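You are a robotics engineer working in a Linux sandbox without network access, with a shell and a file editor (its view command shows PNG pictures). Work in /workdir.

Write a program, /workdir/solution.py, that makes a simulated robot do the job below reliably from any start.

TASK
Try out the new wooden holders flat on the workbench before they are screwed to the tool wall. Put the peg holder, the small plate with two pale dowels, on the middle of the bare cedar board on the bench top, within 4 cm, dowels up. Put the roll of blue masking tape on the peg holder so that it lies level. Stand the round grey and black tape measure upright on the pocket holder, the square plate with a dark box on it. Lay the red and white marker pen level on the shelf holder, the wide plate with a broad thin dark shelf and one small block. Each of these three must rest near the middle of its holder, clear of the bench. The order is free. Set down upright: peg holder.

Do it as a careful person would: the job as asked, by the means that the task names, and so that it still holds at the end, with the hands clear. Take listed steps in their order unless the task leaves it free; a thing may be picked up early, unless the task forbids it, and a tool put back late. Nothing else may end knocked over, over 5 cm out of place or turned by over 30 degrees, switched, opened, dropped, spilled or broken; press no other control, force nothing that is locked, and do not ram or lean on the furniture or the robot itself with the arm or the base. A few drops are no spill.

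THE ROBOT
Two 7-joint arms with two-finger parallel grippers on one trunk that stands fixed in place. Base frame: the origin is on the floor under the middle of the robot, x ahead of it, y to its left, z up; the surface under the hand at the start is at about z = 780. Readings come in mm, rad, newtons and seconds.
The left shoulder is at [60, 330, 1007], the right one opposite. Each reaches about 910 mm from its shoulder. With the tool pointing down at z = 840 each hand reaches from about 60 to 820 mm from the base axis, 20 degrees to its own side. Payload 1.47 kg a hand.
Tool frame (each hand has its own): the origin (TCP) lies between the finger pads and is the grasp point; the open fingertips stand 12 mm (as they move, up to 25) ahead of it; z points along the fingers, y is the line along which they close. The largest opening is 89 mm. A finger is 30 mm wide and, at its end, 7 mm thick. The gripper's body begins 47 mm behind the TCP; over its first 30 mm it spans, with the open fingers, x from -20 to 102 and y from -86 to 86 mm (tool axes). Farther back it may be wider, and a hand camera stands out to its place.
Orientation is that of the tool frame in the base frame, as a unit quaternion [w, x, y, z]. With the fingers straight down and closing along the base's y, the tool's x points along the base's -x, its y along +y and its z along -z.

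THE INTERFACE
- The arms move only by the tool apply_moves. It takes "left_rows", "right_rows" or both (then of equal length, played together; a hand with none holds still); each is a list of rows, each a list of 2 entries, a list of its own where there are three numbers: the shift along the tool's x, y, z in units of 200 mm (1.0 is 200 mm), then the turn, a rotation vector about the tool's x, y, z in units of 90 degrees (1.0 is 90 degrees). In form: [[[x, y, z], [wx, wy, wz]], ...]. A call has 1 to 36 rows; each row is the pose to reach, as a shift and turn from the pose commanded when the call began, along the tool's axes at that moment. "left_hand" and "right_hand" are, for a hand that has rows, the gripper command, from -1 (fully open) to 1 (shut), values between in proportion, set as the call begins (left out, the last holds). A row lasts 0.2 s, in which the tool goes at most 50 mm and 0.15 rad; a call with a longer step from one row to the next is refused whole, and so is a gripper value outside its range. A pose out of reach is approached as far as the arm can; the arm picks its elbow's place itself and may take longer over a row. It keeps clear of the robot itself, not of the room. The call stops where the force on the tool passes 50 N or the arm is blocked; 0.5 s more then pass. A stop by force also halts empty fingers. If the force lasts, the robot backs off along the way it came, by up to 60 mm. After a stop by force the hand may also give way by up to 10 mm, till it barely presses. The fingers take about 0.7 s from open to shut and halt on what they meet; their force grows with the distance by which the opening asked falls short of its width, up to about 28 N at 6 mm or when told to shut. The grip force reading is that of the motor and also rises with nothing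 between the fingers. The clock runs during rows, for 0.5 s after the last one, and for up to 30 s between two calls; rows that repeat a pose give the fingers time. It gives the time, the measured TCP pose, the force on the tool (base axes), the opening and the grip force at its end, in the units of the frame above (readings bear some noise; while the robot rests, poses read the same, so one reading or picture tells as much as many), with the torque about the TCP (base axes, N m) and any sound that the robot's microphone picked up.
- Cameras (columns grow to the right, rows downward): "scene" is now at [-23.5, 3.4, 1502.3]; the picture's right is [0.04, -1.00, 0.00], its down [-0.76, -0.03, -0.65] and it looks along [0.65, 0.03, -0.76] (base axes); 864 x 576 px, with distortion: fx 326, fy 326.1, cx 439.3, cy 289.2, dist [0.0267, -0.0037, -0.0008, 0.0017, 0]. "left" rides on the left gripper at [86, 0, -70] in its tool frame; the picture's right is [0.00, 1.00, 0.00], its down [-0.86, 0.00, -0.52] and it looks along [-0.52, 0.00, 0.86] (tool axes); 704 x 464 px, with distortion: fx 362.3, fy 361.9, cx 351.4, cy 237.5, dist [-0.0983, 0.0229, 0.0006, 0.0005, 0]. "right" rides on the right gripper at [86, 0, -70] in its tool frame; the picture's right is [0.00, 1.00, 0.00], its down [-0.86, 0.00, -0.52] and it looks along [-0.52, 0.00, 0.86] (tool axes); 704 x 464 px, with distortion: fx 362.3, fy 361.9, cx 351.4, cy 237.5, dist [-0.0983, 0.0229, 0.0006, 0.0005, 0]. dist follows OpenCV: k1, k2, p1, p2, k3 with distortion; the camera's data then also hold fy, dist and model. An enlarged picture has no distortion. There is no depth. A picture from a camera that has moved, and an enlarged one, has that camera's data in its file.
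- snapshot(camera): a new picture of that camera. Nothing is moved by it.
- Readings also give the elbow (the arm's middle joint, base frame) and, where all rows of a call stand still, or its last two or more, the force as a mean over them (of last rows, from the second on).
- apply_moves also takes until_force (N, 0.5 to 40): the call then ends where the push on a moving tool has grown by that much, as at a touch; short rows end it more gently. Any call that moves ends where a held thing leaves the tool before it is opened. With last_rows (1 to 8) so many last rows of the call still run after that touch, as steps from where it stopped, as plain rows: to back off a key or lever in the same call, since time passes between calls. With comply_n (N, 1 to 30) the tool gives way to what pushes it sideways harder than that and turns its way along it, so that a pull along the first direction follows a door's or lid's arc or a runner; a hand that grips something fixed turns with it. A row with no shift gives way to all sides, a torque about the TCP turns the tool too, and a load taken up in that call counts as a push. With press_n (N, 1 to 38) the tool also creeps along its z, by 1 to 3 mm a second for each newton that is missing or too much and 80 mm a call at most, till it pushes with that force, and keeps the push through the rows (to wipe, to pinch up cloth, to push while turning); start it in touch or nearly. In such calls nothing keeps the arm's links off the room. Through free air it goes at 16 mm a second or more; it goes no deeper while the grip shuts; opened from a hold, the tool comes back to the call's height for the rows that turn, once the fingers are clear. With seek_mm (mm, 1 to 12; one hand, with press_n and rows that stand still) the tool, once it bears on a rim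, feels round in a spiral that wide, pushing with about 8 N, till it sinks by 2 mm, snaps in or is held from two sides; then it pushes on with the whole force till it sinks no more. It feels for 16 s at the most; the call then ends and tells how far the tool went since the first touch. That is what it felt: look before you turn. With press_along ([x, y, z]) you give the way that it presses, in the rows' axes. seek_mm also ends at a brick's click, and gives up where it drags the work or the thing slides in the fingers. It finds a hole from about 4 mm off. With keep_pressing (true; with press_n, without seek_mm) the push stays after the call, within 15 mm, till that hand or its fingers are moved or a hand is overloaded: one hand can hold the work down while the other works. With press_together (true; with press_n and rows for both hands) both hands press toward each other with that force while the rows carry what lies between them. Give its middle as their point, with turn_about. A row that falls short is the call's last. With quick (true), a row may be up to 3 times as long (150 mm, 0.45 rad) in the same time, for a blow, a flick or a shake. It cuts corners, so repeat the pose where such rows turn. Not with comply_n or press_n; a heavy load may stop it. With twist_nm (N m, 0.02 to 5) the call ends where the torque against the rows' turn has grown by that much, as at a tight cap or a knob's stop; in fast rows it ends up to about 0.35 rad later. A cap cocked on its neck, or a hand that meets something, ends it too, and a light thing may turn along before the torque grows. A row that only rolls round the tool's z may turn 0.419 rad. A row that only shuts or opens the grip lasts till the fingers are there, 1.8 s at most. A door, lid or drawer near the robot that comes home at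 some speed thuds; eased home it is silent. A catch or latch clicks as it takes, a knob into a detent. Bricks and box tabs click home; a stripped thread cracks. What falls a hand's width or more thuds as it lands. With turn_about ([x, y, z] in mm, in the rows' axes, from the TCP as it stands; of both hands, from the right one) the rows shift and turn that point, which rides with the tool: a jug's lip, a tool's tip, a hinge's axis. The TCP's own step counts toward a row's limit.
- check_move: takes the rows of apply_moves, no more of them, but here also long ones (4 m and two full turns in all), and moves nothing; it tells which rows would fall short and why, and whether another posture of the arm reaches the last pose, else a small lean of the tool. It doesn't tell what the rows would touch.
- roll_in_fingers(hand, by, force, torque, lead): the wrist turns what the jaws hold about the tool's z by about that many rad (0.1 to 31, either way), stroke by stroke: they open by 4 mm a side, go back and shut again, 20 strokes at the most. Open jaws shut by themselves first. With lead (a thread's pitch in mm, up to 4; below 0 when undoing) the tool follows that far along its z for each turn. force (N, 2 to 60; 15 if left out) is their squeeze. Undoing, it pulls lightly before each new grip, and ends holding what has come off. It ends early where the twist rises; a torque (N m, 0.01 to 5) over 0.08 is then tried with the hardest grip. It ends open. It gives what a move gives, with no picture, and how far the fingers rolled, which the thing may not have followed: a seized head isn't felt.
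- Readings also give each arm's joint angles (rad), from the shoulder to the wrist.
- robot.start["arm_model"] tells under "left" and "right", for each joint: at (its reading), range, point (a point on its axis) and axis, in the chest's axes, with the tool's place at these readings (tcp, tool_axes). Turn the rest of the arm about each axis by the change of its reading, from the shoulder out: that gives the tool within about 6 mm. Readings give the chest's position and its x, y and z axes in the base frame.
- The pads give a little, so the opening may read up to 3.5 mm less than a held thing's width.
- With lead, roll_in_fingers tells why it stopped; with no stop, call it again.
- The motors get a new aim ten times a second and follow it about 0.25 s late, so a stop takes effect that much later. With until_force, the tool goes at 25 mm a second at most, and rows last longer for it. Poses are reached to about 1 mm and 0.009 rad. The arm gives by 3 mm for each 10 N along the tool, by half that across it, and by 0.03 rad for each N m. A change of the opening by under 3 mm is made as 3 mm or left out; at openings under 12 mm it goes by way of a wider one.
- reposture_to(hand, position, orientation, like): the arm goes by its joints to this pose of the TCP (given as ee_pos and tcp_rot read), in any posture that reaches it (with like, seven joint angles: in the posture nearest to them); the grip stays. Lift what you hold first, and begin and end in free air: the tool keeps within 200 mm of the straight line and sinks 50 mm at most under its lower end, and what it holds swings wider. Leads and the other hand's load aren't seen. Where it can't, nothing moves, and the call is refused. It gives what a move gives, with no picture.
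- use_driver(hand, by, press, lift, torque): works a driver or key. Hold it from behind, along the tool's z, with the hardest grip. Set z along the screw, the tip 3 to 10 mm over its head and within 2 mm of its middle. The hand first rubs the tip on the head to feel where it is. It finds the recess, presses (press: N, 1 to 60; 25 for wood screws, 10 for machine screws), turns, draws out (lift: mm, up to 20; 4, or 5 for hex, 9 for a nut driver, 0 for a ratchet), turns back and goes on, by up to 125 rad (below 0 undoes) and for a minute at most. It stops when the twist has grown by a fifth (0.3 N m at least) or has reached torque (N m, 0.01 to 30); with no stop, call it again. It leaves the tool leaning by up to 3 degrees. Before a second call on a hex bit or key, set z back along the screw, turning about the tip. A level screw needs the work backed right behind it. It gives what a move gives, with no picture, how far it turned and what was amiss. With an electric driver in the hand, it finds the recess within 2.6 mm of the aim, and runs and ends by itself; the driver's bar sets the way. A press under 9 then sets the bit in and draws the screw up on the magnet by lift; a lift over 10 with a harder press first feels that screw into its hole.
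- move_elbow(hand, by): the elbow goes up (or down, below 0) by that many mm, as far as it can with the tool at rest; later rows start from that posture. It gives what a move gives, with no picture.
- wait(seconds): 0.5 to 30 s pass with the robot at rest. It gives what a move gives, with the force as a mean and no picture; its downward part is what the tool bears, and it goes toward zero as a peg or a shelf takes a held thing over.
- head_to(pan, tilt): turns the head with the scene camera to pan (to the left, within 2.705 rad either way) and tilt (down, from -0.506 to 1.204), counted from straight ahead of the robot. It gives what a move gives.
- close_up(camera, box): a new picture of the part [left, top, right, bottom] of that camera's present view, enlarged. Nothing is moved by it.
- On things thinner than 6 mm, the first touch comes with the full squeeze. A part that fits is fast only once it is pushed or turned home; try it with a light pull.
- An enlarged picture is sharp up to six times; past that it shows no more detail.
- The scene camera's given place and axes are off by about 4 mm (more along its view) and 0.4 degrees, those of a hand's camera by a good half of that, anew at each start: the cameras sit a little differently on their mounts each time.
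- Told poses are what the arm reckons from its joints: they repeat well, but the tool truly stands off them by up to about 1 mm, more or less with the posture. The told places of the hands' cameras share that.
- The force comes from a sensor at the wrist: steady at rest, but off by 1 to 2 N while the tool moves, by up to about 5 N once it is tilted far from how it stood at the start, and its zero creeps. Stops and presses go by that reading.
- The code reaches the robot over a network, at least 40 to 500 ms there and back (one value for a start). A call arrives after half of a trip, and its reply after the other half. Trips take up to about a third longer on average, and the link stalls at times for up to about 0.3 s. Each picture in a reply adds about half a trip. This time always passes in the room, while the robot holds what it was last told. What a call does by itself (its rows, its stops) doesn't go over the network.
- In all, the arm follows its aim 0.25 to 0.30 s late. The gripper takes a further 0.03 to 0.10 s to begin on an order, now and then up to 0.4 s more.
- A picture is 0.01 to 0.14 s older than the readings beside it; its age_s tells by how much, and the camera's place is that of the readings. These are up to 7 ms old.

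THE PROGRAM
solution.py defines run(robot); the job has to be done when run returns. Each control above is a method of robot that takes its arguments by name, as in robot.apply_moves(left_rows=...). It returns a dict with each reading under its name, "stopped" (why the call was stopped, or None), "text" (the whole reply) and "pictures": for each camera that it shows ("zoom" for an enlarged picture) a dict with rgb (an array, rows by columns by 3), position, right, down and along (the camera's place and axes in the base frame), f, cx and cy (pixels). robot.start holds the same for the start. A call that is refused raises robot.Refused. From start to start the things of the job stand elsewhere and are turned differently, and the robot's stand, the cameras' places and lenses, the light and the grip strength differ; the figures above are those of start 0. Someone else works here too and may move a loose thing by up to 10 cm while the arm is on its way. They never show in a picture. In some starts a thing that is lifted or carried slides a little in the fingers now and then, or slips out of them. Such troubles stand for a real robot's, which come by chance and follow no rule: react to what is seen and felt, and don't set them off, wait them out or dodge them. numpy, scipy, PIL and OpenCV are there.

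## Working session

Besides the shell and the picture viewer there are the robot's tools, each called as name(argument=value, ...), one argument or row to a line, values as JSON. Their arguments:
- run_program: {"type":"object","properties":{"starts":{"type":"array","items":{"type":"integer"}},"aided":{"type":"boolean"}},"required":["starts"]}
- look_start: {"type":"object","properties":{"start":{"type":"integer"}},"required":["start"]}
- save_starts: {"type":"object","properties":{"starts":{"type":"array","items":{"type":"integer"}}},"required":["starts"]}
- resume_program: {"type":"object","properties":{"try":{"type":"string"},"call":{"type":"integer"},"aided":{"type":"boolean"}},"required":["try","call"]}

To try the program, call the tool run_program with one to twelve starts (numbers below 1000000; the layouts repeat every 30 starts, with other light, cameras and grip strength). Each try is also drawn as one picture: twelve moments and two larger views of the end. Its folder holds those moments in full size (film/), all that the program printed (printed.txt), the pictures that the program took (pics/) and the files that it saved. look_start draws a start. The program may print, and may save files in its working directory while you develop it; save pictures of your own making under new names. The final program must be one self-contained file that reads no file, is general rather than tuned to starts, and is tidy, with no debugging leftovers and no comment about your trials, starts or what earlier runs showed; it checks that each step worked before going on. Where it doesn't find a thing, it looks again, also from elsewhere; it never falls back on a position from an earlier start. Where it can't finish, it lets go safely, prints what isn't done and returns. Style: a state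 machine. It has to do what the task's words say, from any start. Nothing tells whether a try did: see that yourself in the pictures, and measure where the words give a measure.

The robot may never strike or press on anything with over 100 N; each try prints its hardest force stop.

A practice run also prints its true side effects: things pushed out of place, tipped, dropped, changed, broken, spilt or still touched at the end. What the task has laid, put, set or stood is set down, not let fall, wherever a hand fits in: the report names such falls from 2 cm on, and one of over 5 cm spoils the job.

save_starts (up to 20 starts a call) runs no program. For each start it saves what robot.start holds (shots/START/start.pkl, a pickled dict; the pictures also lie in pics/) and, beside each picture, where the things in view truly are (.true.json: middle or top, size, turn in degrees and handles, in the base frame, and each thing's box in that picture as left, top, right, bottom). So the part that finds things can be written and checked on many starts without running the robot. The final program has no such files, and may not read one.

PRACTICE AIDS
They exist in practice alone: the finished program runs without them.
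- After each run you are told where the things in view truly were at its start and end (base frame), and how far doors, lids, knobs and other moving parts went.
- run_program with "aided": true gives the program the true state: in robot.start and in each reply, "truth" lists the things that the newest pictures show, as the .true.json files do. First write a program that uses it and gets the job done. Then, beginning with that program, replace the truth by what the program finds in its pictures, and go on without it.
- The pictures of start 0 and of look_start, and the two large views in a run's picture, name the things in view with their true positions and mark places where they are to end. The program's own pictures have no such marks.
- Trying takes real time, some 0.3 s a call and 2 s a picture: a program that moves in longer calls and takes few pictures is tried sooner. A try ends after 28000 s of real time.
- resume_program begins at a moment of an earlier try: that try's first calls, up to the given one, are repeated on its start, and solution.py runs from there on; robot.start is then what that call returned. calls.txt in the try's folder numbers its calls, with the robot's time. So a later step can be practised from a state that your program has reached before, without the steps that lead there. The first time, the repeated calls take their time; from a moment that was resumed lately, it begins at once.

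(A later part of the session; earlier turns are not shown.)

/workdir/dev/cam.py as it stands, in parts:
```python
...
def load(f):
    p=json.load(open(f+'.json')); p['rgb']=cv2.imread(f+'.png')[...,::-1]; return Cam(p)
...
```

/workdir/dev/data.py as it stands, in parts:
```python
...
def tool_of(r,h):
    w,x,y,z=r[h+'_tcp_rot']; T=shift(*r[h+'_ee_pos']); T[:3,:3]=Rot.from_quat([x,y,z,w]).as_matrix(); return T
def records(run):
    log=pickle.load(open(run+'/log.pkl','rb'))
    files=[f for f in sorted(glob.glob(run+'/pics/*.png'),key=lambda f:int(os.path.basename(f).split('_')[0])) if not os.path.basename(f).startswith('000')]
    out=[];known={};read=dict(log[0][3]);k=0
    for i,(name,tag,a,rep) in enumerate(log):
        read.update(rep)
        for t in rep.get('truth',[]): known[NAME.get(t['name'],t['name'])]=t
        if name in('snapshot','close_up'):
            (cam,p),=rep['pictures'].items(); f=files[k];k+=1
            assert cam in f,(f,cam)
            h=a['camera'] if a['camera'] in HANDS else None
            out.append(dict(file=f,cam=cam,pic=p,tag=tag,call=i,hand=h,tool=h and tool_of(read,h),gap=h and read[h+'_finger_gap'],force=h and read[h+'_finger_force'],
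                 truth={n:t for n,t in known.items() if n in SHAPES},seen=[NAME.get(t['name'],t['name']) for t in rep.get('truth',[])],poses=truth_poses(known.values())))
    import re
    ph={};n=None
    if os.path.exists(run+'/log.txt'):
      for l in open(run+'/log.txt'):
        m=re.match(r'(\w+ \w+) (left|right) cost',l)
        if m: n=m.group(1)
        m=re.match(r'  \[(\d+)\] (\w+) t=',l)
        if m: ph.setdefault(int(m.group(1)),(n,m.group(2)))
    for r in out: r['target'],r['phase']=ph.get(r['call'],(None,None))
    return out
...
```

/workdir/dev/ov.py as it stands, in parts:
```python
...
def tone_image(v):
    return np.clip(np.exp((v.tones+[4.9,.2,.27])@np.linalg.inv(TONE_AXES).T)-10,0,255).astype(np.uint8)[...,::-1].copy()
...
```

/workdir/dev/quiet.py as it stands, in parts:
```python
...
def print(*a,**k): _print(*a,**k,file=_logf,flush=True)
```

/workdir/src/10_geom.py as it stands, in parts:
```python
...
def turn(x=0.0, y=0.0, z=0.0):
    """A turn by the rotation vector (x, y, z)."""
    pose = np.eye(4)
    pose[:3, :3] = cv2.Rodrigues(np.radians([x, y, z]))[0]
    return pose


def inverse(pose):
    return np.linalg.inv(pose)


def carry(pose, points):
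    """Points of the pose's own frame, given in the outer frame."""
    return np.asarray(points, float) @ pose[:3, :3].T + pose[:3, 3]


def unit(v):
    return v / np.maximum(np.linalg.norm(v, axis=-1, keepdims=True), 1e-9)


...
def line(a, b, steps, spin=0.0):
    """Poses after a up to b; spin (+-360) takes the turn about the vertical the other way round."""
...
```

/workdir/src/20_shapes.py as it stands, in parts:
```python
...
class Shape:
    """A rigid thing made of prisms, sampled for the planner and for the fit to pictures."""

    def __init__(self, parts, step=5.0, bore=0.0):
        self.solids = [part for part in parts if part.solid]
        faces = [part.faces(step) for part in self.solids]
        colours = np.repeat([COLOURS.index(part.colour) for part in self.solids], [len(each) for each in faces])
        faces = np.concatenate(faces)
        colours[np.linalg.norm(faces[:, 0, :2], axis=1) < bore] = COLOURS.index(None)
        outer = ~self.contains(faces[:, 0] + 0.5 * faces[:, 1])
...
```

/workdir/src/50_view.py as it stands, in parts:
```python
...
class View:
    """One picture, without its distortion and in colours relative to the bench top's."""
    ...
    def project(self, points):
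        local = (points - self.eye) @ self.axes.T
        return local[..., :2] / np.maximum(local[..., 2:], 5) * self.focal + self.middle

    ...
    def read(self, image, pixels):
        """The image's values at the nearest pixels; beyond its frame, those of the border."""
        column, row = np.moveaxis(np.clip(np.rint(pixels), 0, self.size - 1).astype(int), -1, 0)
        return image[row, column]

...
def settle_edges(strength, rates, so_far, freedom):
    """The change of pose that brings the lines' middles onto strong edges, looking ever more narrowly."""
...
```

```bash
cd /workdir; cat dev/tcal.py dev/tcal2.py dev/inhand.py; ls runs; ls runs/007_start13; ls runs/007_start13/pics | head -50; cat runs/007_start13/log.txt
```

```text
exec(open('/workdir/dev/ov.py').read())
half=int(sys.argv[1]); out=[]
for run in RUNS[1:][half::2]:
    for r in records(run):
        if not r['hand'] or r['phase'] in(None,'lost'): continue
        P=r['poses']; v=View(picture(r),P,finger_bodies(r['tool'],r['gap']))
        for n in set(r['seen']):
            if n not in P or r['truth'][n]['tilt']>1: continue
            others={m:p for m,p in P.items() if m!=n}
            if v.judge(n,P[n],others).in_view<.7: continue
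            g=v.fit(n,P[n],others,np.array([8,8,8,.4,.4,1.5])); g=v.fit(n,g.pose,others,np.array([8,8,8,.3,.3,1.]))
            c=SHAPES[n].centre; back=inverse(r['tool'])
            out.append((run,r['hand'],n,carry(back,carry(P[n],c)),carry(back,carry(g.pose,c)),carry(back,v.eye),g.edges,r['phase'],v.axes@r['tool'][:3,:3]))
pickle.dump(out,open(f'/workdir/v/cal{half}.pkl','wb'))
import pickle,numpy as np
np.set_printoptions(precision=1,suppress=True,linewidth=200)
D=[d for h in(0,1) for d in pickle.load(open(f'/workdir/v/cal{h}.pkl','rb')) if d[6]>.45]
cams=sorted({d[:2] for d in D}); names=sorted({d[2] for d in D}); nc=len(cams)
A=[];b=[]
for run,h,n,t,f,eye,e,ph,ax in D:
    M=np.zeros((3,6*nc+len(names))); i=cams.index((run,h)); l=t-eye
    M[:,6*i:6*i+3]=np.eye(3); M[:,6*i+3:6*i+6]=np.cross(np.eye(3),l).T*np.pi/180; M[:,6*nc+names.index(n)]=l/100
    u=l/np.linalg.norm(l); W=np.eye(3)-(1-.4*min(1,200/np.linalg.norm(l)))*np.outer(u,u)
    A.append(W@M); b.append(W@(f-t))
A=np.vstack(A);b=np.concatenate(b); w=np.ones(len(b)); pr=np.diag(np.r_[np.tile([.1,.1,.1,1.5,1.5,1.5],nc),np.zeros(len(names))])
for _ in range(6):
    x=np.linalg.solve(A.T*w@A+pr**2,A.T@(w*b)); r=A@x-b; w=1/(1+(r/1.0)**2)
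print('res',np.percentile(np.abs(r),[50,90]),len(D)); print(dict(zip(names,x[6*nc:].round(2).tolist())))
C=x[:6*nc].reshape(-1,6); eyes={d[:2]:d[5] for d in D}
for c,row in zip(cams,C): print(c[0][-11:],c[1],row[:3],row[3:].round(2).tolist(),'told',eyes[c],sum(d[:2]==c for d in D))
print('mean',C.mean(0),'std',C.std(0))
pickle.dump(dict(zip(cams,C)),open('/workdir/v/camerr.pkl','wb'))
import sys,re,glob
for d in sys.argv[1:]:
    L=open(d+'/log.txt').read().split('\n'); seq=[]; name=''
    def flush():
        import numpy as np
        if len(seq)>1:
            P=np.array([p for _,p,*_ in seq]); 
            if np.abs(P-P[0]).max()>3.5 or any(g<5 for *_,g in seq):
                print(d[5:],name,' | '.join('%s z%.0f %s t%s g%.0f'%(w,z,np.round(p-P[0]).astype(int).tolist(),t,g) for w,p,z,t,g in seq))
    for l in L:
        m=re.match(r'(\w+ \w+) (left|right) cost',l)
        if m: flush(); seq=[]; name=m.group(1)
        m=re.match(r'  \[\d+\] (shut|lifted|over|low|slid|down) t=\d+ tcp \[(.*?)\] gap ([\d.]+).*array\(\[(.*?)\]\), \[.*?\], [-\d.]+, (\d+)',l)
        if m:
            import numpy as np
            seq.append((m.group(1),np.array([float(x) for x in m.group(4).split(',')]),float(m.group(2).split()[2]),m.group(5),float(m.group(3))))
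    flush()
002_start1
003_start1
004_start0
005_start0
006_start1
006_start2
006_start3
006_start4
006_start5
006_start6
007_start10
007_start11
007_start12
007_start13
007_start14
007_start15
007_start16
007_start17
007_start4
007_start7
007_start8
007_start9
calls.txt
film
film.png
log.pkl
log.txt
pics
printed.txt
solution.py
000_left.json
000_left.png
000_right.json
000_right.png
000_scene.json
000_scene.png
005_scene.json
005_scene.png
006_zoom.json
006_zoom.png
010_right.json
010_right.png
012_right.json
012_right.png
015_right.json
015_right.png
017_right.json
017_right.png
021_right.json
021_right.png
024_right.json
024_right.png
026_right.json
026_right.png
032_right.json
032_right.png
036_scene.json
036_scene.png
037_zoom.json
037_zoom.png
041_left.json
041_left.png
043_left.json
043_left.png
046_left.json
046_left.png
048_left.json
048_left.png
052_left.json
052_left.png
055_left.json
055_left.png
057_left.json
057_left.png
063_left.json
063_left.png
067_scene.json
067_scene.png
068_zoom.json
068_zoom.png
marker pen right cost 3.1778967986430056 staging skew 0 lean 30.0
  [8] entry t=21 tcp [774.5 -99.6 983.1] gap 34.0 0.1 F [0.0, -0.6, 0.0] (array([-48.5,   0. , 196. ]), [822.0, -71.0, 789.0], -149.0, 0, [780.0, 798.0])
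  [10] hover t=22 tcp [775.  -99.  904.1] gap 34.0 0.0 F [0.1, -0.6, -0.1] (array([ -9.9,   0.5, 127.1]), [822.0, -71.0, 789.0], -149.0, 0, [780.0, 798.0])
  [12] near t=24 tcp [805.5 -81.7 844.8] gap 34.0 0.1 F [-0.1, -0.7, -0.3] (array([-11.2,  -0.8,  58.1]), [822.0, -71.0, 789.0], -149.0, 0, [780.0, 798.0])
  [14] pick t=27 tcp [822.1 -70.6 810.6] gap 34.0 0.1 F [-0.1, -0.6, 0.1] (array([-11. ,   0.3,  18.6]), [822.0, -71.0, 789.0], -149.0, 0, [780.0, 798.0])
   err [ 0.7 -0.3 -0.6] 0.05728336086571683
  [15] shut t=29 tcp [822.2 -70.7 810.2] gap 16.7 27.8 F [0.2, -0.4, 0.7] (array([-11.2,  -1.2,  18. ]), [821.0, -70.0, 789.0], -149.0, 0, [780.0, 798.0])
  [17] lifted t=30 tcp [821.4 -71.2 846.1] gap 16.7 28.5 F [0.0, -0.7, -0.5] (array([-9.8, -1.2, 17.6]), [821.0, -70.0, 826.0], -149.0, 0, [817.0, 835.0])
  [19] over t=35 tcp [613.4 224.2 847.8] gap 16.7 27.8 F [0.0, -0.4, -0.3] (array([-11.1,  -1.4,  17.6]), [612.0, 225.0, 827.0], -150.0, 0, [818.0, 836.0])
   INHAND [ 0.9 -1.4 -0.1] tilt 0
   fix [ 1.5 -0.8  0.1]
  [21] low t=38 tcp [612.3 224.6 821.7] gap 16.7 28.2 F [-0.1, -0.6, 0.0] (array([-10.8,  -1.8,  17.7]), [611.0, 226.0, 801.0], -150.0, 0, [792.0, 810.0])
   [22] stopped: apply_moves stopped in row 14 (right hand): the force on the tool changed by as much as was asked; the commanded pose now lies on the row's line, as far along as the tool got
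  [22] down t=42 tcp [612.8 225.3 810.5] gap 16.7 28.2 F [-0.1, -0.6, 0.8] (array([-11. ,  -1.2,  18.4]), [612.0, 226.0, 789.0], -150.0, 1, [780.0, 798.0])
   dz 1.0914766899420556
  [23] open t=44 tcp [612.8 225.3 810.5] gap 26.9 0.0 F [0.0, -0.5, 0.1] (array([-11. ,  -1.2,  18.4]), [612.0, 226.0, 789.0], -150.0, 0, [780.0, 798.0])
  [26] back t=47 tcp [565.  197.6 905.1] gap 26.9 0.0 F [0.3, -0.5, 0.0] (array([-10.5,  -1.8, 128. ]), [612.0, 226.0, 789.0], -150.0, 0, [780.0, 798.0])
  REL [-177.4  -29.9    9. ] 0
marker pen left cost 3.565393706166736  skew 0 lean 7.999999999999972
  [33] entry t=58 tcp [637.8 268.4 979.2] gap 34.3 0.0 F [0.1, -0.1, 0.1] (array([ 16.3, -23.5, 194.5]), [612.0, 226.0, 789.0], -150.0, 0, [780.0, 798.0])
  [35] hover t=60 tcp [678.1 263.9 917.3] gap 34.3 0.0 F [-0.2, -0.1, -0.3] (array([ 57.4,   0.4, 137.8]), [612.0, 226.0, 789.0], -150.0, 0, [780.0, 798.0])
  [37] near t=62 tcp [669.5 259.7 848.6] gap 34.3 0.0 F [0.0, 0.1, 0.4] (array([58.1, -0.6, 68. ]), [612.0, 226.0, 789.0], -150.0, 0, [780.0, 798.0])
  [39] pick t=65 tcp [664.8 256.9 808. ] gap 34.3 0.1 F [-0.2, -0.2, 0.1] (array([57.9, -0.4, 27.3]), [612.0, 226.0, 789.0], -150.0, 0, [780.0, 798.0])
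   err [-0.3  0.4  0.1] 0.2690005181629967
  [40] shut t=67 tcp [664.9 257.  807.7] gap 16.7 27.6 F [0.0, 0.1, -0.1] (array([58.1, -0.5, 27.1]), [612.0, 226.0, 789.0], -150.0, 0, [780.0, 798.0])
  [42] lifted t=69 tcp [665.1 256.  916.2] gap 16.7 28.0 F [-0.1, -0.2, -0.5] (array([58.1, -0.3, 27.9]), [612.0, 225.0, 897.0], -150.0, 0, [888.0, 907.0])
  [44] over t=73 tcp [495.8 459.9 916.9] gap 16.7 28.1 F [-0.1, 0.0, -0.2] (array([58.8,  0.1, 29.2]), [516.0, 401.0, 896.0], -71.0, 3, [884.0, 908.0])
   INHAND [ 1.5 -0.1 -1.5] tilt 3
   fix [-0.4  1.4  1.7]
  [46] low t=77 tcp [497.3 461.8 837.8] gap 16.7 28.0 F [0.1, -0.1, -0.2] (array([58.5,  0.9, 29.9]), [517.0, 403.0, 816.0], -71.0, 3, [804.0, 829.0])
   [47] stopped: apply_moves stopped in row 14 (left hand): the force on the tool changed by as much as was asked; the commanded pose now lies on the row's line, as far along as the tool got
  [47] down t=81 tcp [496.7 461.9 823.6] gap 16.7 28.2 F [-0.2, 0.2, 0.4] (array([58.8,  0.2, 27.7]), [517.0, 403.0, 805.0], -71.0, 0, [796.0, 814.0])
   dz -2.2999999999999545
  [48] open t=83 tcp [496.9 461.8 823.8] gap 26.9 0.1 F [0.0, 0.0, 0.0] (array([58.9,  0.3, 27.3]), [517.0, 403.0, 805.0], -71.0, 0, [796.0, 814.0])
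  [51] back t=86 tcp [491.6 477.2 932.9] gap 26.9 0.1 F [0.0, 0.0, 0.1] (array([ 59.9,   0.4, 137.6]), [517.0, 403.0, 805.0], -71.0, 0, [796.0, 814.0])
  REL [20.9  2.3 25. ] 0
tape measure right cost 0.24166666666666775  skew 0.0 lean 8.537736562175269e-07
  [58] entry t=96 tcp [ 465.2 -146.8  978. ] gap 63.6 0.1 F [-0.1, -0.2, 0.3] (array([ -0.5,   0. , 165. ]), [465.0, -147.0, 813.0], -122.0, 1, [780.0, 847.0])
  [60] hover t=98 tcp [ 464.8 -146.6  932.3] gap 63.6 0.0 F [-0.2, 0.0, 0.3] (array([  0.8,  -0.4, 119.3]), [465.0, -147.0, 813.0], -122.0, 1, [780.0, 847.0])
  [62] near t=100 tcp [ 464.9 -147.4  861.1] gap 63.6 0.0 F [-0.1, 0.0, 0.3] (array([-0.2,  0. , 48.1]), [465.0, -147.0, 813.0], -122.0, 1, [780.0, 847.0])
  [64] pick t=103 tcp [ 465.5 -147.1  821. ] gap 63.6 0.1 F [-0.2, -0.3, 0.4] (array([0.2, 0.5, 8. ]), [465.0, -147.0, 813.0], -122.0, 1, [780.0, 847.0])
   err [-0.2 -0.5  0.5] 0.19173490216780645
  [65] shut t=105 tcp [ 465.6 -147.1  821.3] gap 32.0 27.8 F [0.6, -0.1, 0.3] (array([0.2, 0.6, 8.3]), [465.0, -147.0, 813.0], -122.0, 0, [780.0, 847.0])
  [67] lifted t=107 tcp [ 464.7 -147.2  922.3] gap 32.0 27.9 F [-0.1, -0.1, -2.2] (array([0.2, 0.7, 7.3]), [464.0, -147.0, 915.0], -122.0, 1, [881.0, 948.0])
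  [69] over t=109 tcp [ 444.  -286.2  922.6] gap 32.0 27.9 F [-0.2, -0.1, -2.3] (array([-0.2,  0.1,  7.6]), [444.0, -286.0, 915.0], -93.0, 1, [881.0, 949.0])
   INHAND [-0.2 -0.1  0.4] tilt 1
   fix [ 0.  -0.2 -0.4]
  [71] low t=111 tcp [ 445.5 -286.8  908.5] gap 32.0 27.9 F [-0.1, -0.1, -2.2] (array([0.2, 0.5, 7.5]), [445.0, -287.0, 901.0], -93.0, 0, [867.0, 934.0])
   [72] stopped: apply_moves stopped in row 13 (right hand): the force on the tool changed by as much as was asked; the commanded pose now lies on the row's line, as far along as the tool got
  [72] down t=114 tcp [ 445.4 -286.   897.4] gap 32.0 27.8 F [-0.2, -0.4, -1.6] (array([-0. ,  0.4,  7.4]), [445.0, -286.0, 890.0], -93.0, 0, [856.0, 923.0])
   dz 0.2999999999999545
  [73] open t=116 tcp [ 445.4 -286.   897.4] gap 43.5 0.0 F [-0.1, -0.3, 0.4] (array([-0. ,  0.4,  8.4]), [445.0, -286.0, 889.0], -93.0, 1, [856.0, 923.0])
  [76] back t=119 tcp [ 445.  -286.3 1007.5] gap 43.5 0.3 F [0.0, -0.2, 0.0] (array([ -0.8,  -0.1, 118.5]), [445.0, -286.0, 889.0], -93.0, 1, [856.0, 923.0])
  REL [ -0.3 -14.  109.5] 1
peg holder right cost 0.46666666666666906  skew 0.0 lean 1.7075472840133443e-06
  [82] entry t=128 tcp [418.4 145.6 977.8] gap 35.7 0.0 F [-0.2, -0.3, 0.2] (array([ -9.6, -32.4, 151.9]), [440.0, 172.0, 826.0], -146.0, 0, [780.0, 872.0])
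  [84] hover t=129 tcp [417.2 145.7 967.9] gap 35.7 0.1 F [-0.4, -0.5, 0.5] (array([ -9. , -33.6, 141.9]), [440.0, 172.0, 826.0], -146.0, 0, [780.0, 872.0])
  [86] near t=131 tcp [418.3 144.9 896.6] gap 35.7 0.1 F [-0.1, -0.3, 0.2] (array([-10.4, -33.5,  70.5]), [440.0, 172.0, 826.0], -146.0, 0, [780.0, 872.0])
  [88] pick t=134 tcp [418.2 145.9 857.6] gap 35.7 0.0 F [-0.2, -0.2, 0.4] (array([ -9.5, -32.7,  31.5]), [440.0, 172.0, 826.0], -146.0, 0, [780.0, 872.0])
   err [-0.2 -0.3 -0.2] 0.12524814482048283
  [89] shut t=136 tcp [418.2 145.9 858. ] gap 11.9 28.5 F [-0.4, -0.4, 0.5] (array([ -9.5, -32.7,  31.9]), [440.0, 172.0, 826.0], -146.0, 0, [780.0, 872.0])
  [91] lifted t=137 tcp [417.5 145.5 904. ] gap 11.9 27.6 F [-0.2, -0.3, -1.1] (array([-10. , -32.5,  32.1]), [439.0, 172.0, 872.0], -146.0, 0, [826.0, 919.0])
  [93] over t=141 tcp [650.4 -57.9 904.2] gap 11.9 27.9 F [-0.2, 0.1, -1.2] (array([ -8.3, -32.7,  35.4]), [642.0, -25.0, 869.0], -91.0, 1, [822.0, 916.0])
   INHAND [ 0.6  1.5 -5. ] tilt 1
   fix [-1.2  0.1  4.8]
  [95] low t=143 tcp [648.  -57.9 889.7] gap 11.9 27.8 F [0.0, -0.2, -0.8] (array([ -8. , -33.1,  34.5]), [640.0, -25.0, 855.0], -92.0, 2, [807.0, 902.0])
   [96] stopped: apply_moves stopped in row 14 (right hand): the force on the tool changed by as much as was asked; the commanded pose now lies on the row's line, as far along as the tool got
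  [96] down t=146 tcp [648.8 -58.2 877.4] gap 11.9 27.8 F [0.3, 0.1, 0.6] (array([ -8.7, -33.1,  34.5]), [640.0, -25.0, 843.0], -91.0, 1, [796.0, 889.0])
   dz -0.8000000000000682
  [97] open t=148 tcp [648.6 -58.3 877.4] gap 21.1 0.0 F [0.1, -0.1, 0.5] (array([ -8.8, -33.2,  35.5]), [640.0, -25.0, 842.0], -92.0, 0, [796.0, 888.0])
  [100] back t=151 tcp [647.6 -58.1 987. ] gap 21.1 0.1 F [-0.1, -0.2, 0.3] (array([ -8.5, -32.5, 145.1]), [640.0, -25.0, 842.0], -92.0, 0, [796.0, 888.0])
  REL [ 0.  0. 16.] 0
masking tape left cost 1.5706088268226375  skew 0.0 lean 18.0
  [106] entry t=161 tcp [359.8  30.5 981.5] gap 39.4 0.0 F [0.1, 0.0, 0.2] (array([ 19.3,  47. , 193.1]), [422.0, 20.0, 792.0], 2.0, 0, [780.0, 805.0])
  [108] hover t=162 tcp [360.1  30.4 918.8] gap 39.4 0.0 F [0.2, 0.0, 0.3] (array([ -0.5,  47.2, 133.4]), [422.0, 20.0, 792.0], 2.0, 0, [780.0, 805.0])
  [110] near t=164 tcp [371.7  12.4 852.5] gap 39.4 0.1 F [0.1, 0.1, 0.2] (array([-0.5, 46.8, 63.7]), [422.0, 20.0, 792.0], 2.0, 0, [780.0, 805.0])
  [112] pick t=167 tcp [378.4   1.5 814.1] gap 39.4 0.0 F [0.1, 0.4, 0.2] (array([-0.6, 46.7, 23.4]), [422.0, 20.0, 792.0], 2.0, 0, [780.0, 805.0])
   err [-0.2  0.2  0.3] 0.42807272742413705
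  [113] shut t=169 tcp [378.3   1.6 814.2] gap 20.7 27.7 F [0.5, 0.3, 0.4] (array([ 0.8, 45.7, 21.9]), [420.0, 21.0, 793.0], 4.0, 0, [780.0, 805.0])
  [115] lifted t=172 tcp [377.1   1.3 944.3] gap 22.1 27.7 F [-0.1, 0.2, -0.9] (array([ 3.5, 43. , 38. ]), [418.0, 17.0, 907.0], 1.0, 14, [876.0, 938.0])
   [116] MOVED masking tape:hold peg holder [640.0, -25.0, 842.0] -92.0 -> [658.0, -23.0, 842.0] -102.0 0
  [117] over t=174 tcp [597.8   2.1 944.8] gap 22.1 27.9 F [-0.1, 0.3, -0.6] (array([ 3.2, 41.9, 37.7]), [639.0, 14.0, 908.0], -3.0, 14, [877.0, 939.0])
   INHAND [ -3.9  -3.3 -15.1] tilt 14
holder moved
   fix [ 3.4  2.1 15.6]
  [122] low t=181 tcp [624.3  13.5 874.2] gap 22.1 27.4 F [0.1, 0.1, -0.6] (array([ 2.3, 42.8, 38.4]), [668.0, 18.0, 837.0], -13.0, 14, [806.0, 868.0])
  [124] slid t=184 tcp [621.1   3.5 865. ] gap 21.1 28.0 F [0.4, 0.7, -0.2] (array([ 2.1, 44.6, 33.8]), [666.0, 9.0, 832.0], -12.0, 8, [810.0, 854.0])
  [125] down t=187 tcp [621.7   2.3 854.8] gap 20.7 28.3 F [0.3, -0.3, 1.7] (array([ 2.3, 46.3, 29.6]), [668.0, 10.0, 826.0], -11.0, 2, [811.0, 841.0])
   dz -6.899999999999977
  [126] open t=188 tcp [621.8   2.4 854. ] gap 27.2 0.0 F [-0.1, -0.1, 0.3] (array([ 2.9, 45.3, 30.7]), [667.0, 10.0, 824.0], -12.0, 0, [812.0, 837.0])
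  [129] back t=192 tcp [610.7  34.7 958.6] gap 27.2 0.1 F [-0.1, 0.0, 0.1] (array([  2.4,  45.2, 140.9]), [667.0, 10.0, 824.0], -12.0, 0, [812.0, 837.0])
  REL [-34.2   1.9  28.5] 0
FINAL marker pen [20.9  2.3 25. ] 0
FINAL tape measure [ -0.3 -14.  109.5] 1
FINAL peg holder [-2. 18. 16.] 0
FINAL masking tape [-34.2   1.9  28.5] 0
```

```bash
cd /workdir; python3 - <<'E'
import cv2,numpy as np
fs=['runs/007_start13/pics/000_left.png','runs/007_start13/pics/041_left.png','runs/007_start13/pics/010_right.png','runs/007_start13/pics/000_right.png']
ims=[cv2.imread(f) for f in fs]
cv2.imwrite('v/a.png',np.vstack([np.hstack(ims[:2]),np.hstack(ims[2:])]))
E
cat runs/007_start13/pics/041_left.json; cat runs/007_start13/calls.txt | head -20; ls runs/007_start13/pics | wc -l
```

```text
{"position": [573.4, 231.5, 1060.5], "right": [-0.5004, 0.8658, -0.002], "down": [0.7956, 0.4607, 0.3934], "along": [0.3415, 0.1952, -0.9193], "f": 362.3, "cx": 351.4, "cy": 237.5, "fy": 361.9, "dist": [-0.0983, 0.0229, 0.0006, 0.0005, 0], "model": "radial", "age_s": 0.038}1 1.2 s head_to
2 4.8 s reposture_to
3 8.5 s reposture_to
4 8.7 s snapshot
5 9.0 s close_up
6 18.1 s reposture_to
7 20.6 s apply_moves
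8 20.8 s snapshot
9 22.3 s apply_moves
10 22.5 s snapshot
11 24.1 s apply_moves
12 24.3 s snapshot
13 27.3 s apply_moves
14 27.5 s snapshot
15 29.1 s apply_moves
16 30.5 s apply_moves
17 30.7 s snapshot
18 35.3 s apply_moves
19 35.5 s snapshot
20 38.3 s apply_moves
112
```

View /workdir/v/a.png

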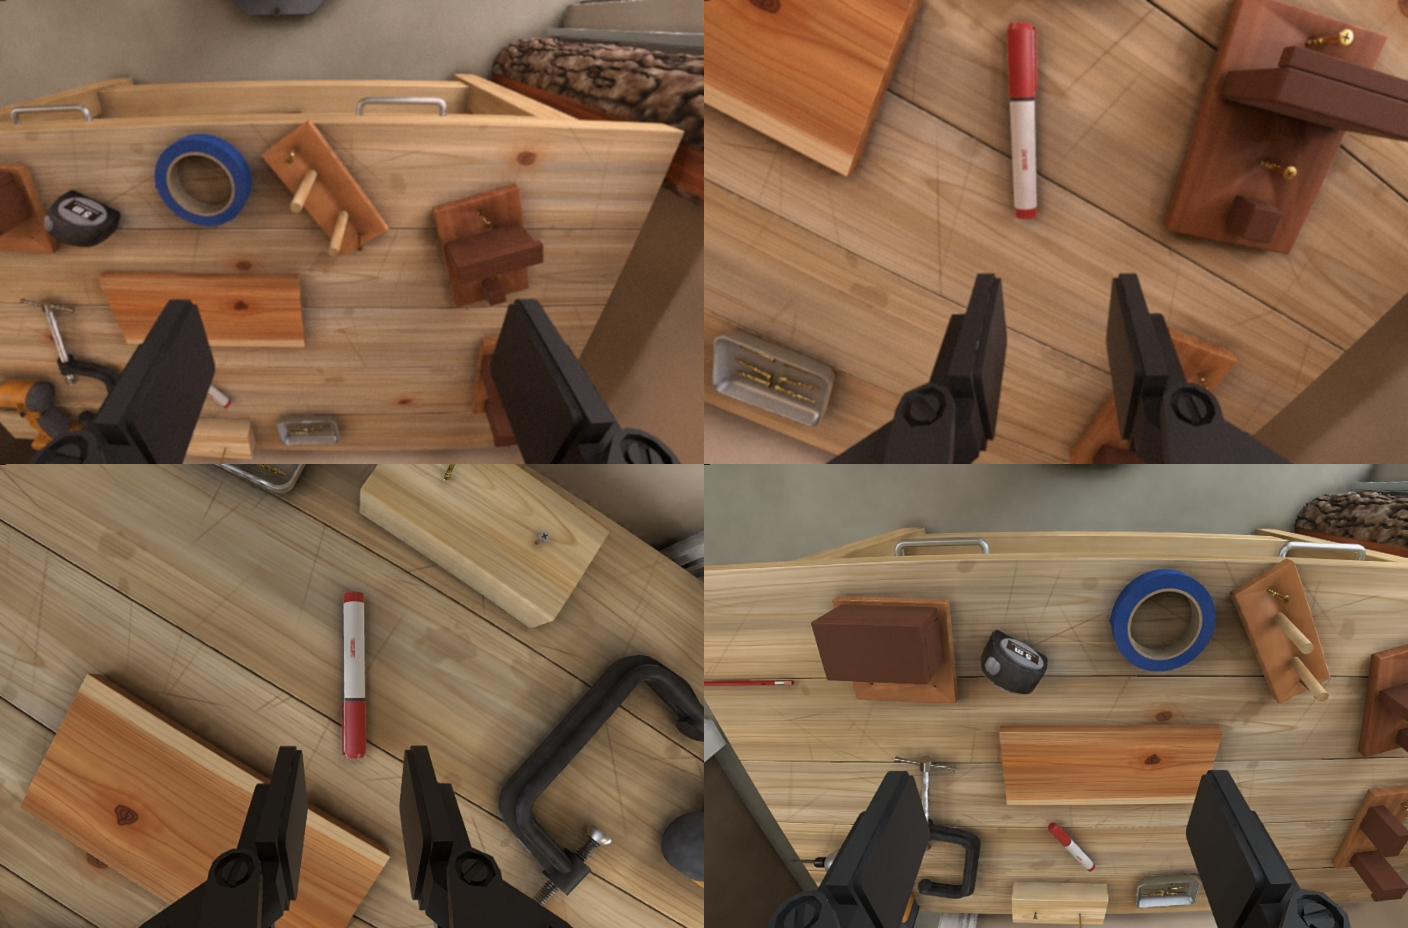

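```bash
cd /workdir; cat > dev/fing.py <<'E'
exec(open('/workdir/dev/ov.py').read())
C=pickle.load(open('/workdir/v/camerr.pkl','rb'))
S=14; im=np.full((70*S,130*S,3),255,np.uint8)
for (run,h),c in C.items():
    log=pickle.load(open(run+'/log.pkl','rb')); st=log[0][3]
    p=dict(st['pictures'][h],rgb=cv2.imread(f'{run}/pics/000_{h}.png')[...,::-1].copy())
    T=tool_of(st,h); v=View(p,{})
    eye=carry(inverse(T),v.eye)-c[:3]; ax=v.axes@T[:3,:3]@turn(*c[3:])[:3,:3]
    b=v.tones[...,0]; lvl=np.percentile(b[400:470,180:220],30)
    m=((b<(lvl*0.55))&v.open).astype(np.uint8)
    big=cv2.resize(b,None,fx=4,fy=4,interpolation=cv2.INTER_LINEAR); lin=np.exp(big)
    m=(lin<(np.exp(lvl)+1)/2*0.9).astype(np.uint8)
    cs,_=cv2.findContours(m,cv2.RETR_LIST,cv2.CHAIN_APPROX_NONE)
    px=(np.vstack([k[:,0] for k in cs if len(k)>300])+.5)/4-.5
    rays=np.c_[(px-v.middle)/v.focal,np.ones(len(px))]@ax
    for k,y in enumerate((44.5,51.5)):
      for sg in(-1,1):
        t=(sg*y-eye[1])/rays[:,1]; P=eye+rays*t[:,None]; P=P[t>0]
        u=np.rint(np.c_[(P[:,0]+30+65*k)*S,(25-P[:,2])*S]).astype(int); ok=(np.abs(P[:,0])<30)&(u[:,1]>=0)&(u[:,1]<70*S)
        im[u[ok,1],u[ok,0]]=(255,0,0) if sg>0 else (0,0,255)
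    if run.endswith('13'): print(h,carry(inverse(T),v.eye),c,lvl,st[h+'_finger_gap'])
for k in (0,1):
  for x in range(-30,31,5): cv2.line(im,((x+30+65*k)*S,0),((x+30+65*k)*S,70*S),(0,200,0),1); cv2.putText(im,str(x),((x+30+65*k)*S+2,12),0,.45,(0,0,0))
for z in range(-40,26,5): cv2.line(im,(0,(25-z)*S),(130*S,(25-z)*S),(0,200,0),1); cv2.putText(im,str(z),(2,(25-z)*S-2),0,.45,(0,0,0))
cv2.imwrite('/workdir/v/a.png',im)
E
python3 dev/fing.py
```

```text
left [ 85.    0.6 -69.8] [ 3.7  1.1 -4.4  0.1  0.5  0.1] -0.89431345 88.7
right [ 86.7   0.9 -69.8] [-4.3  1.   0.2  0.2  0.2 -0.1] -0.8359554 88.7
```

View /workdir/v/a.png

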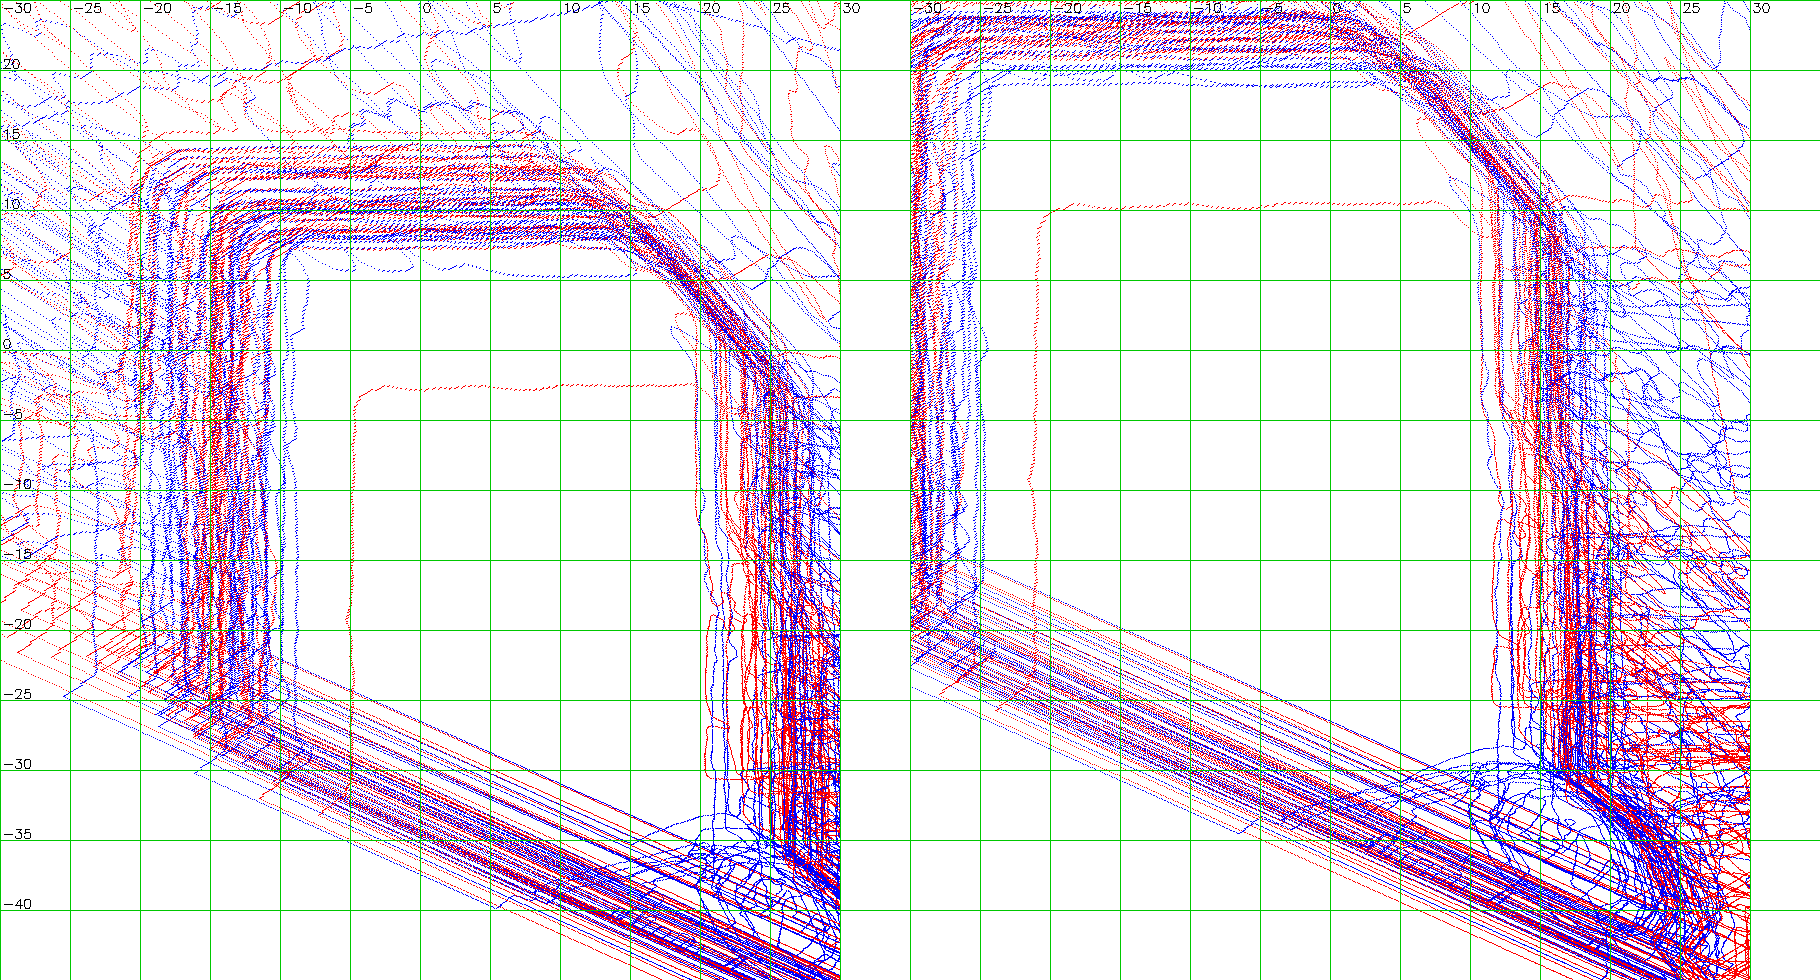

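```bash
cd /workdir; cat > dev/fing2.py <<'E'
exec(open('/workdir/dev/ov.py').read())
np.set_printoptions(precision=2)
C=pickle.load(open('/workdir/v/camerr.pkl','rb'))
def outline(half):
    # silhouette: far edge, tip, short edge, near outer edge
    segs=[((-15.5,half,-22),(-15.5,half,7)),((-12,half,11),(12,half,11)),((14.5,half+2,10.3),(14.5,half+5,10.3)),((15.5,half+7,7),(15.5,half+7,-12))]
    P=[];D=[]
    for a,b in segs:
        a,b=np.array(a,float),np.array(b,float); n=max(3,int(np.linalg.norm(b-a)/1.5))
        P+=list(np.linspace(a,b,n)); D+=[unit(b-a)]*n
    P,D=np.array(P),np.array(D)
    return np.vstack([P,P*[1,-1,1]]),np.vstack([D,-D*[1,-1,1]])
def calib(v,T,gap):
    P,D=outline(gap/2); off=np.zeros(3)
    for reach in(30,10,4):
        pts=carry(T,P+off); px=v.project(pts); al=unit(v.project(pts+D@T[:3,:3].T)-px); ac=al[:,::-1]*[1,-1]
        pix=px[:,None]+np.arange(-reach-2,reach+3)[:,None]*ac[:,None]
        b=np.exp(cv2.remap(v.tones[...,0],np.float32(pix),None,cv2.INTER_LINEAR))
        if np.median(b[:,0])>np.median(b[:,-1]): print('flip')
        step=np.maximum(b[:,3:-1]-b[:,1:-3],0); peak=cv2.dilate(step,np.ones((1,7)))
        st=peak/(peak+.05)*(step/(peak+1e-6))**4*(b[:,:-4]<.45)
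        rates=np.array([((v.project(carry(T,P+off+n))-px)*ac).sum(1)/.2 for n in .2*np.eye(3)]).T
        off+=settle_edges(st,np.c_[rates,np.zeros((len(rates),3))],np.r_[off,0,0,0],np.ones(6)*5.)[:3]
    return off,st[:,3:6].max(1).mean()
out=[]
for (run,h),c in C.items():
    log=pickle.load(open(run+'/log.pkl','rb')); st=log[0][3]
    p=dict(st['pictures'][h],rgb=cv2.imread(f'{run}/pics/000_{h}.png')[...,::-1].copy())
    T=tool_of(st,h); v=View(p,{}); eye=carry(inverse(T),v.eye)
    off,q=calib(v,T,89)
    want=c[:3]+np.cross(np.radians(c[3:]),[0,0,0]-eye)
    out.append(np.r_[off,want]); print(run[-11:],h,off,want,off-want,round(q,2),st[h+'_finger_gap'])
o=np.array(out); d=o[:,:3]-o[:,3:]; print(np.median(d,0),d.std(0),o[:,3:].std(0))
E
python3 dev/fing2.py
```

```text
/006_start1 left [ 2.35 -0.69 -0.65] [-0.26  0.38  0.39] [ 2.61 -1.07 -1.04] 0.46 88.8
/006_start1 right [2.03 0.98 1.06] [3.32 2.21 0.86] [-1.29 -1.23  0.19] 0.75 88.8
/006_start2 left [-3.05 -2.57  2.16] [-4.05 -2.78  2.97] [ 1.    0.21 -0.81] 0.38 88.8
/006_start2 right [ 0.76  2.21 -6.24] [ 1.22  0.34 -6.16] [-0.46  1.87 -0.08] 0.47 88.8
/006_start3 left [0.68 0.32 3.31] [-0.23  1.81  4.44] [ 0.91 -1.49 -1.13] 0.35 88.8
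/006_start3 right [ 1.12 -2.67 -3.83] [ 2.8  -4.36 -4.06] [-1.69  1.69  0.23] 0.66 88.8
/006_start4 left [-3.73 -0.48  4.42] [-4.63  0.58  5.21] [ 0.9  -1.06 -0.79] 0.39 88.8
/006_start4 right [-1.92  1.37  0.18] [-1.99  2.18  0.91] [ 0.08 -0.81 -0.74] 0.36 88.8
/006_start5 left [ 1.55 -1.71  4.8 ] [ 0.43 -3.19  4.09] [1.12 1.48 0.71] 0.45 88.8
/006_start5 right [ 3.42 -0.85 -0.03] [ 0.47 -2.01  0.34] [ 2.96  1.16 -0.36] 0.83 88.8
/006_start6 left [-2.57 -0.09  2.18] [-2.7   1.64  2.3 ] [ 0.13 -1.73 -0.13] 0.5 88.8
/006_start6 right [ 3.28  0.29 -0.04] [ 4.26  1.96 -0.85] [-0.98 -1.68  0.81] 0.7 88.8
007_start10 left [-0.4  -1.41  2.82] [-1.57 -2.29  2.64] [1.17 0.88 0.17] 0.56 88.7
007_start10 right [-1.64  4.6   2.76] [ 0.31  1.22 -0.4 ] [-1.95  3.38  3.16] 0.36 88.7
007_start11 left [ 0.05  3.15 -3.15] [ 0.51  4.02 -3.67] [-0.46 -0.87  0.52] 0.4 88.9
007_start11 right [0.14 1.6  2.29] [-0.03 -0.22  2.56] [ 0.16  1.82 -0.27] 0.45 88.9
007_start12 left [-0.71 -1.51  2.63] [-0.99 -1.93  3.33] [ 0.27  0.42 -0.7 ] 0.69 88.9
007_start12 right [ 2.31 -0.98  0.9 ] [ 0.94 -1.3   0.98] [ 1.37  0.32 -0.08] 0.78 88.9
007_start13 left [ 0.13 -1.09 -7.81] [ 4.35  0.71 -3.62] [-4.22 -1.8  -4.18] 0.33 88.7
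007_start13 right [-1.56  1.7   1.21] [-4.07  0.9   0.47] [2.51 0.8  0.74] 0.44 88.7
007_start14 left [ 4.41 -0.63  0.57] [ 2.78 -0.64  3.01] [ 1.63  0.01 -2.43] 0.37 88.8
007_start14 right [ 0.81 -0.35  3.01] [ 3.87 -2.22 -0.11] [-3.05  1.87  3.12] 0.4 88.8
007_start15 left [-3.81  0.62  1.91] [-2.98  0.97  1.39] [-0.83 -0.36  0.52] 0.57 88.8
007_start15 right [3.08 1.23 4.07] [3.24 0.56 3.54] [-0.16  0.67  0.53] 0.67 88.8
007_start16 left [-4.41 -1.82  0.53] [-1.33  1.95  6.73] [-3.08 -3.78 -6.21] 0.26 88.8
007_start16 right [0.29 0.01 2.88] [ 0.01 -2.62  3.25] [ 0.28  2.63 -0.37] 0.61 88.8
007_start17 left [-0.91  1.44  2.6 ] [ 2.11 -0.67 -0.57] [-3.01  2.11  3.17] 0.36 88.8
007_start17 right [ 0.36 -1.29  2.73] [-2.4  -1.51  4.07] [ 2.76  0.22 -1.34] 0.5 88.8
/007_start4 left [-3.73 -0.48  4.42] [-4.6   0.65  5.25] [ 0.87 -1.13 -0.83] 0.39 88.8
/007_start4 right [-1.92  1.37  0.18] [-2.52  1.88  2.72] [ 0.61 -0.51 -2.54] 0.36 88.8
/007_start7 left [-4.07 -1.59  2.94] [-2.99 -1.94  1.96] [-1.07  0.35  0.98] 0.48 88.9
/007_start7 right [ 4.62  2.34 -5.24] [ 3.76  0.83 -5.02] [ 0.86  1.52 -0.22] 0.72 88.9
/007_start8 left [ 1.53  1.39 -1.27] [0.48 5.34 5.1 ] [ 1.05 -3.94 -6.37] 0.52 89.0
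/007_start8 right [-4.33 -1.    2.53] [-3.39 -2.23  2.48] [-0.93  1.23  0.05] 0.64 89.0
/007_start9 left [ 1.12 -0.44  3.57] [ 0.67 -0.44  3.89] [ 0.45 -0.   -0.32] 0.34 88.8
/007_start9 right [-0.77  1.77 -2.64] [-0.49  0.26 -2.57] [-0.28  1.51 -0.08] 0.41 88.8
[ 0.22  0.27 -0.17] [1.67 1.63 1.99] [2.61 2.06 3.06]
```

```bash
cd /workdir; cat >> dev/fing2.py <<'E'
ims=[]
for run,h in [('007_start13','left'),('007_start16','left'),('007_start8','left'),('006_start5','right'),('007_start14','right'),('007_start17','left')]:
    run='/workdir/runs/'+run
    log=pickle.load(open(run+'/log.pkl','rb')); st=log[0][3]
    p=dict(st['pictures'][h],rgb=cv2.imread(f'{run}/pics/000_{h}.png')[...,::-1].copy())
    T=tool_of(st,h); v=View(p,{}); off,q=calib(v,T,89); P,D=outline(44.5)
    im=np.clip(tone_image(v)*1.5,0,255).astype(np.uint8); im=cv2.resize(im,None,fx=3,fy=3,interpolation=cv2.INTER_CUBIC)
    for u in v.project(carry(T,P+off))*3+1: cv2.circle(im,(int(u[0]*8),int(u[1]*8)),10,(0,255,0),-1,cv2.LINE_AA,3)
    c=v.project(carry(T,np.array([[0,-48,-5],[0,48,-5]])+off))*3
    ims.append(np.hstack([cv2.getRectSubPix(im,(320,480),tuple(map(float,k))) for k in c]))
cv2.imwrite('/workdir/v/a.png',np.vstack([np.hstack(ims[:3]),np.hstack(ims[3:])]))
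E
python3 dev/fing2.py | tail -1
```

```text
[ 0.22  0.27 -0.17] [1.67 1.63 1.99] [2.61 2.06 3.06]
```

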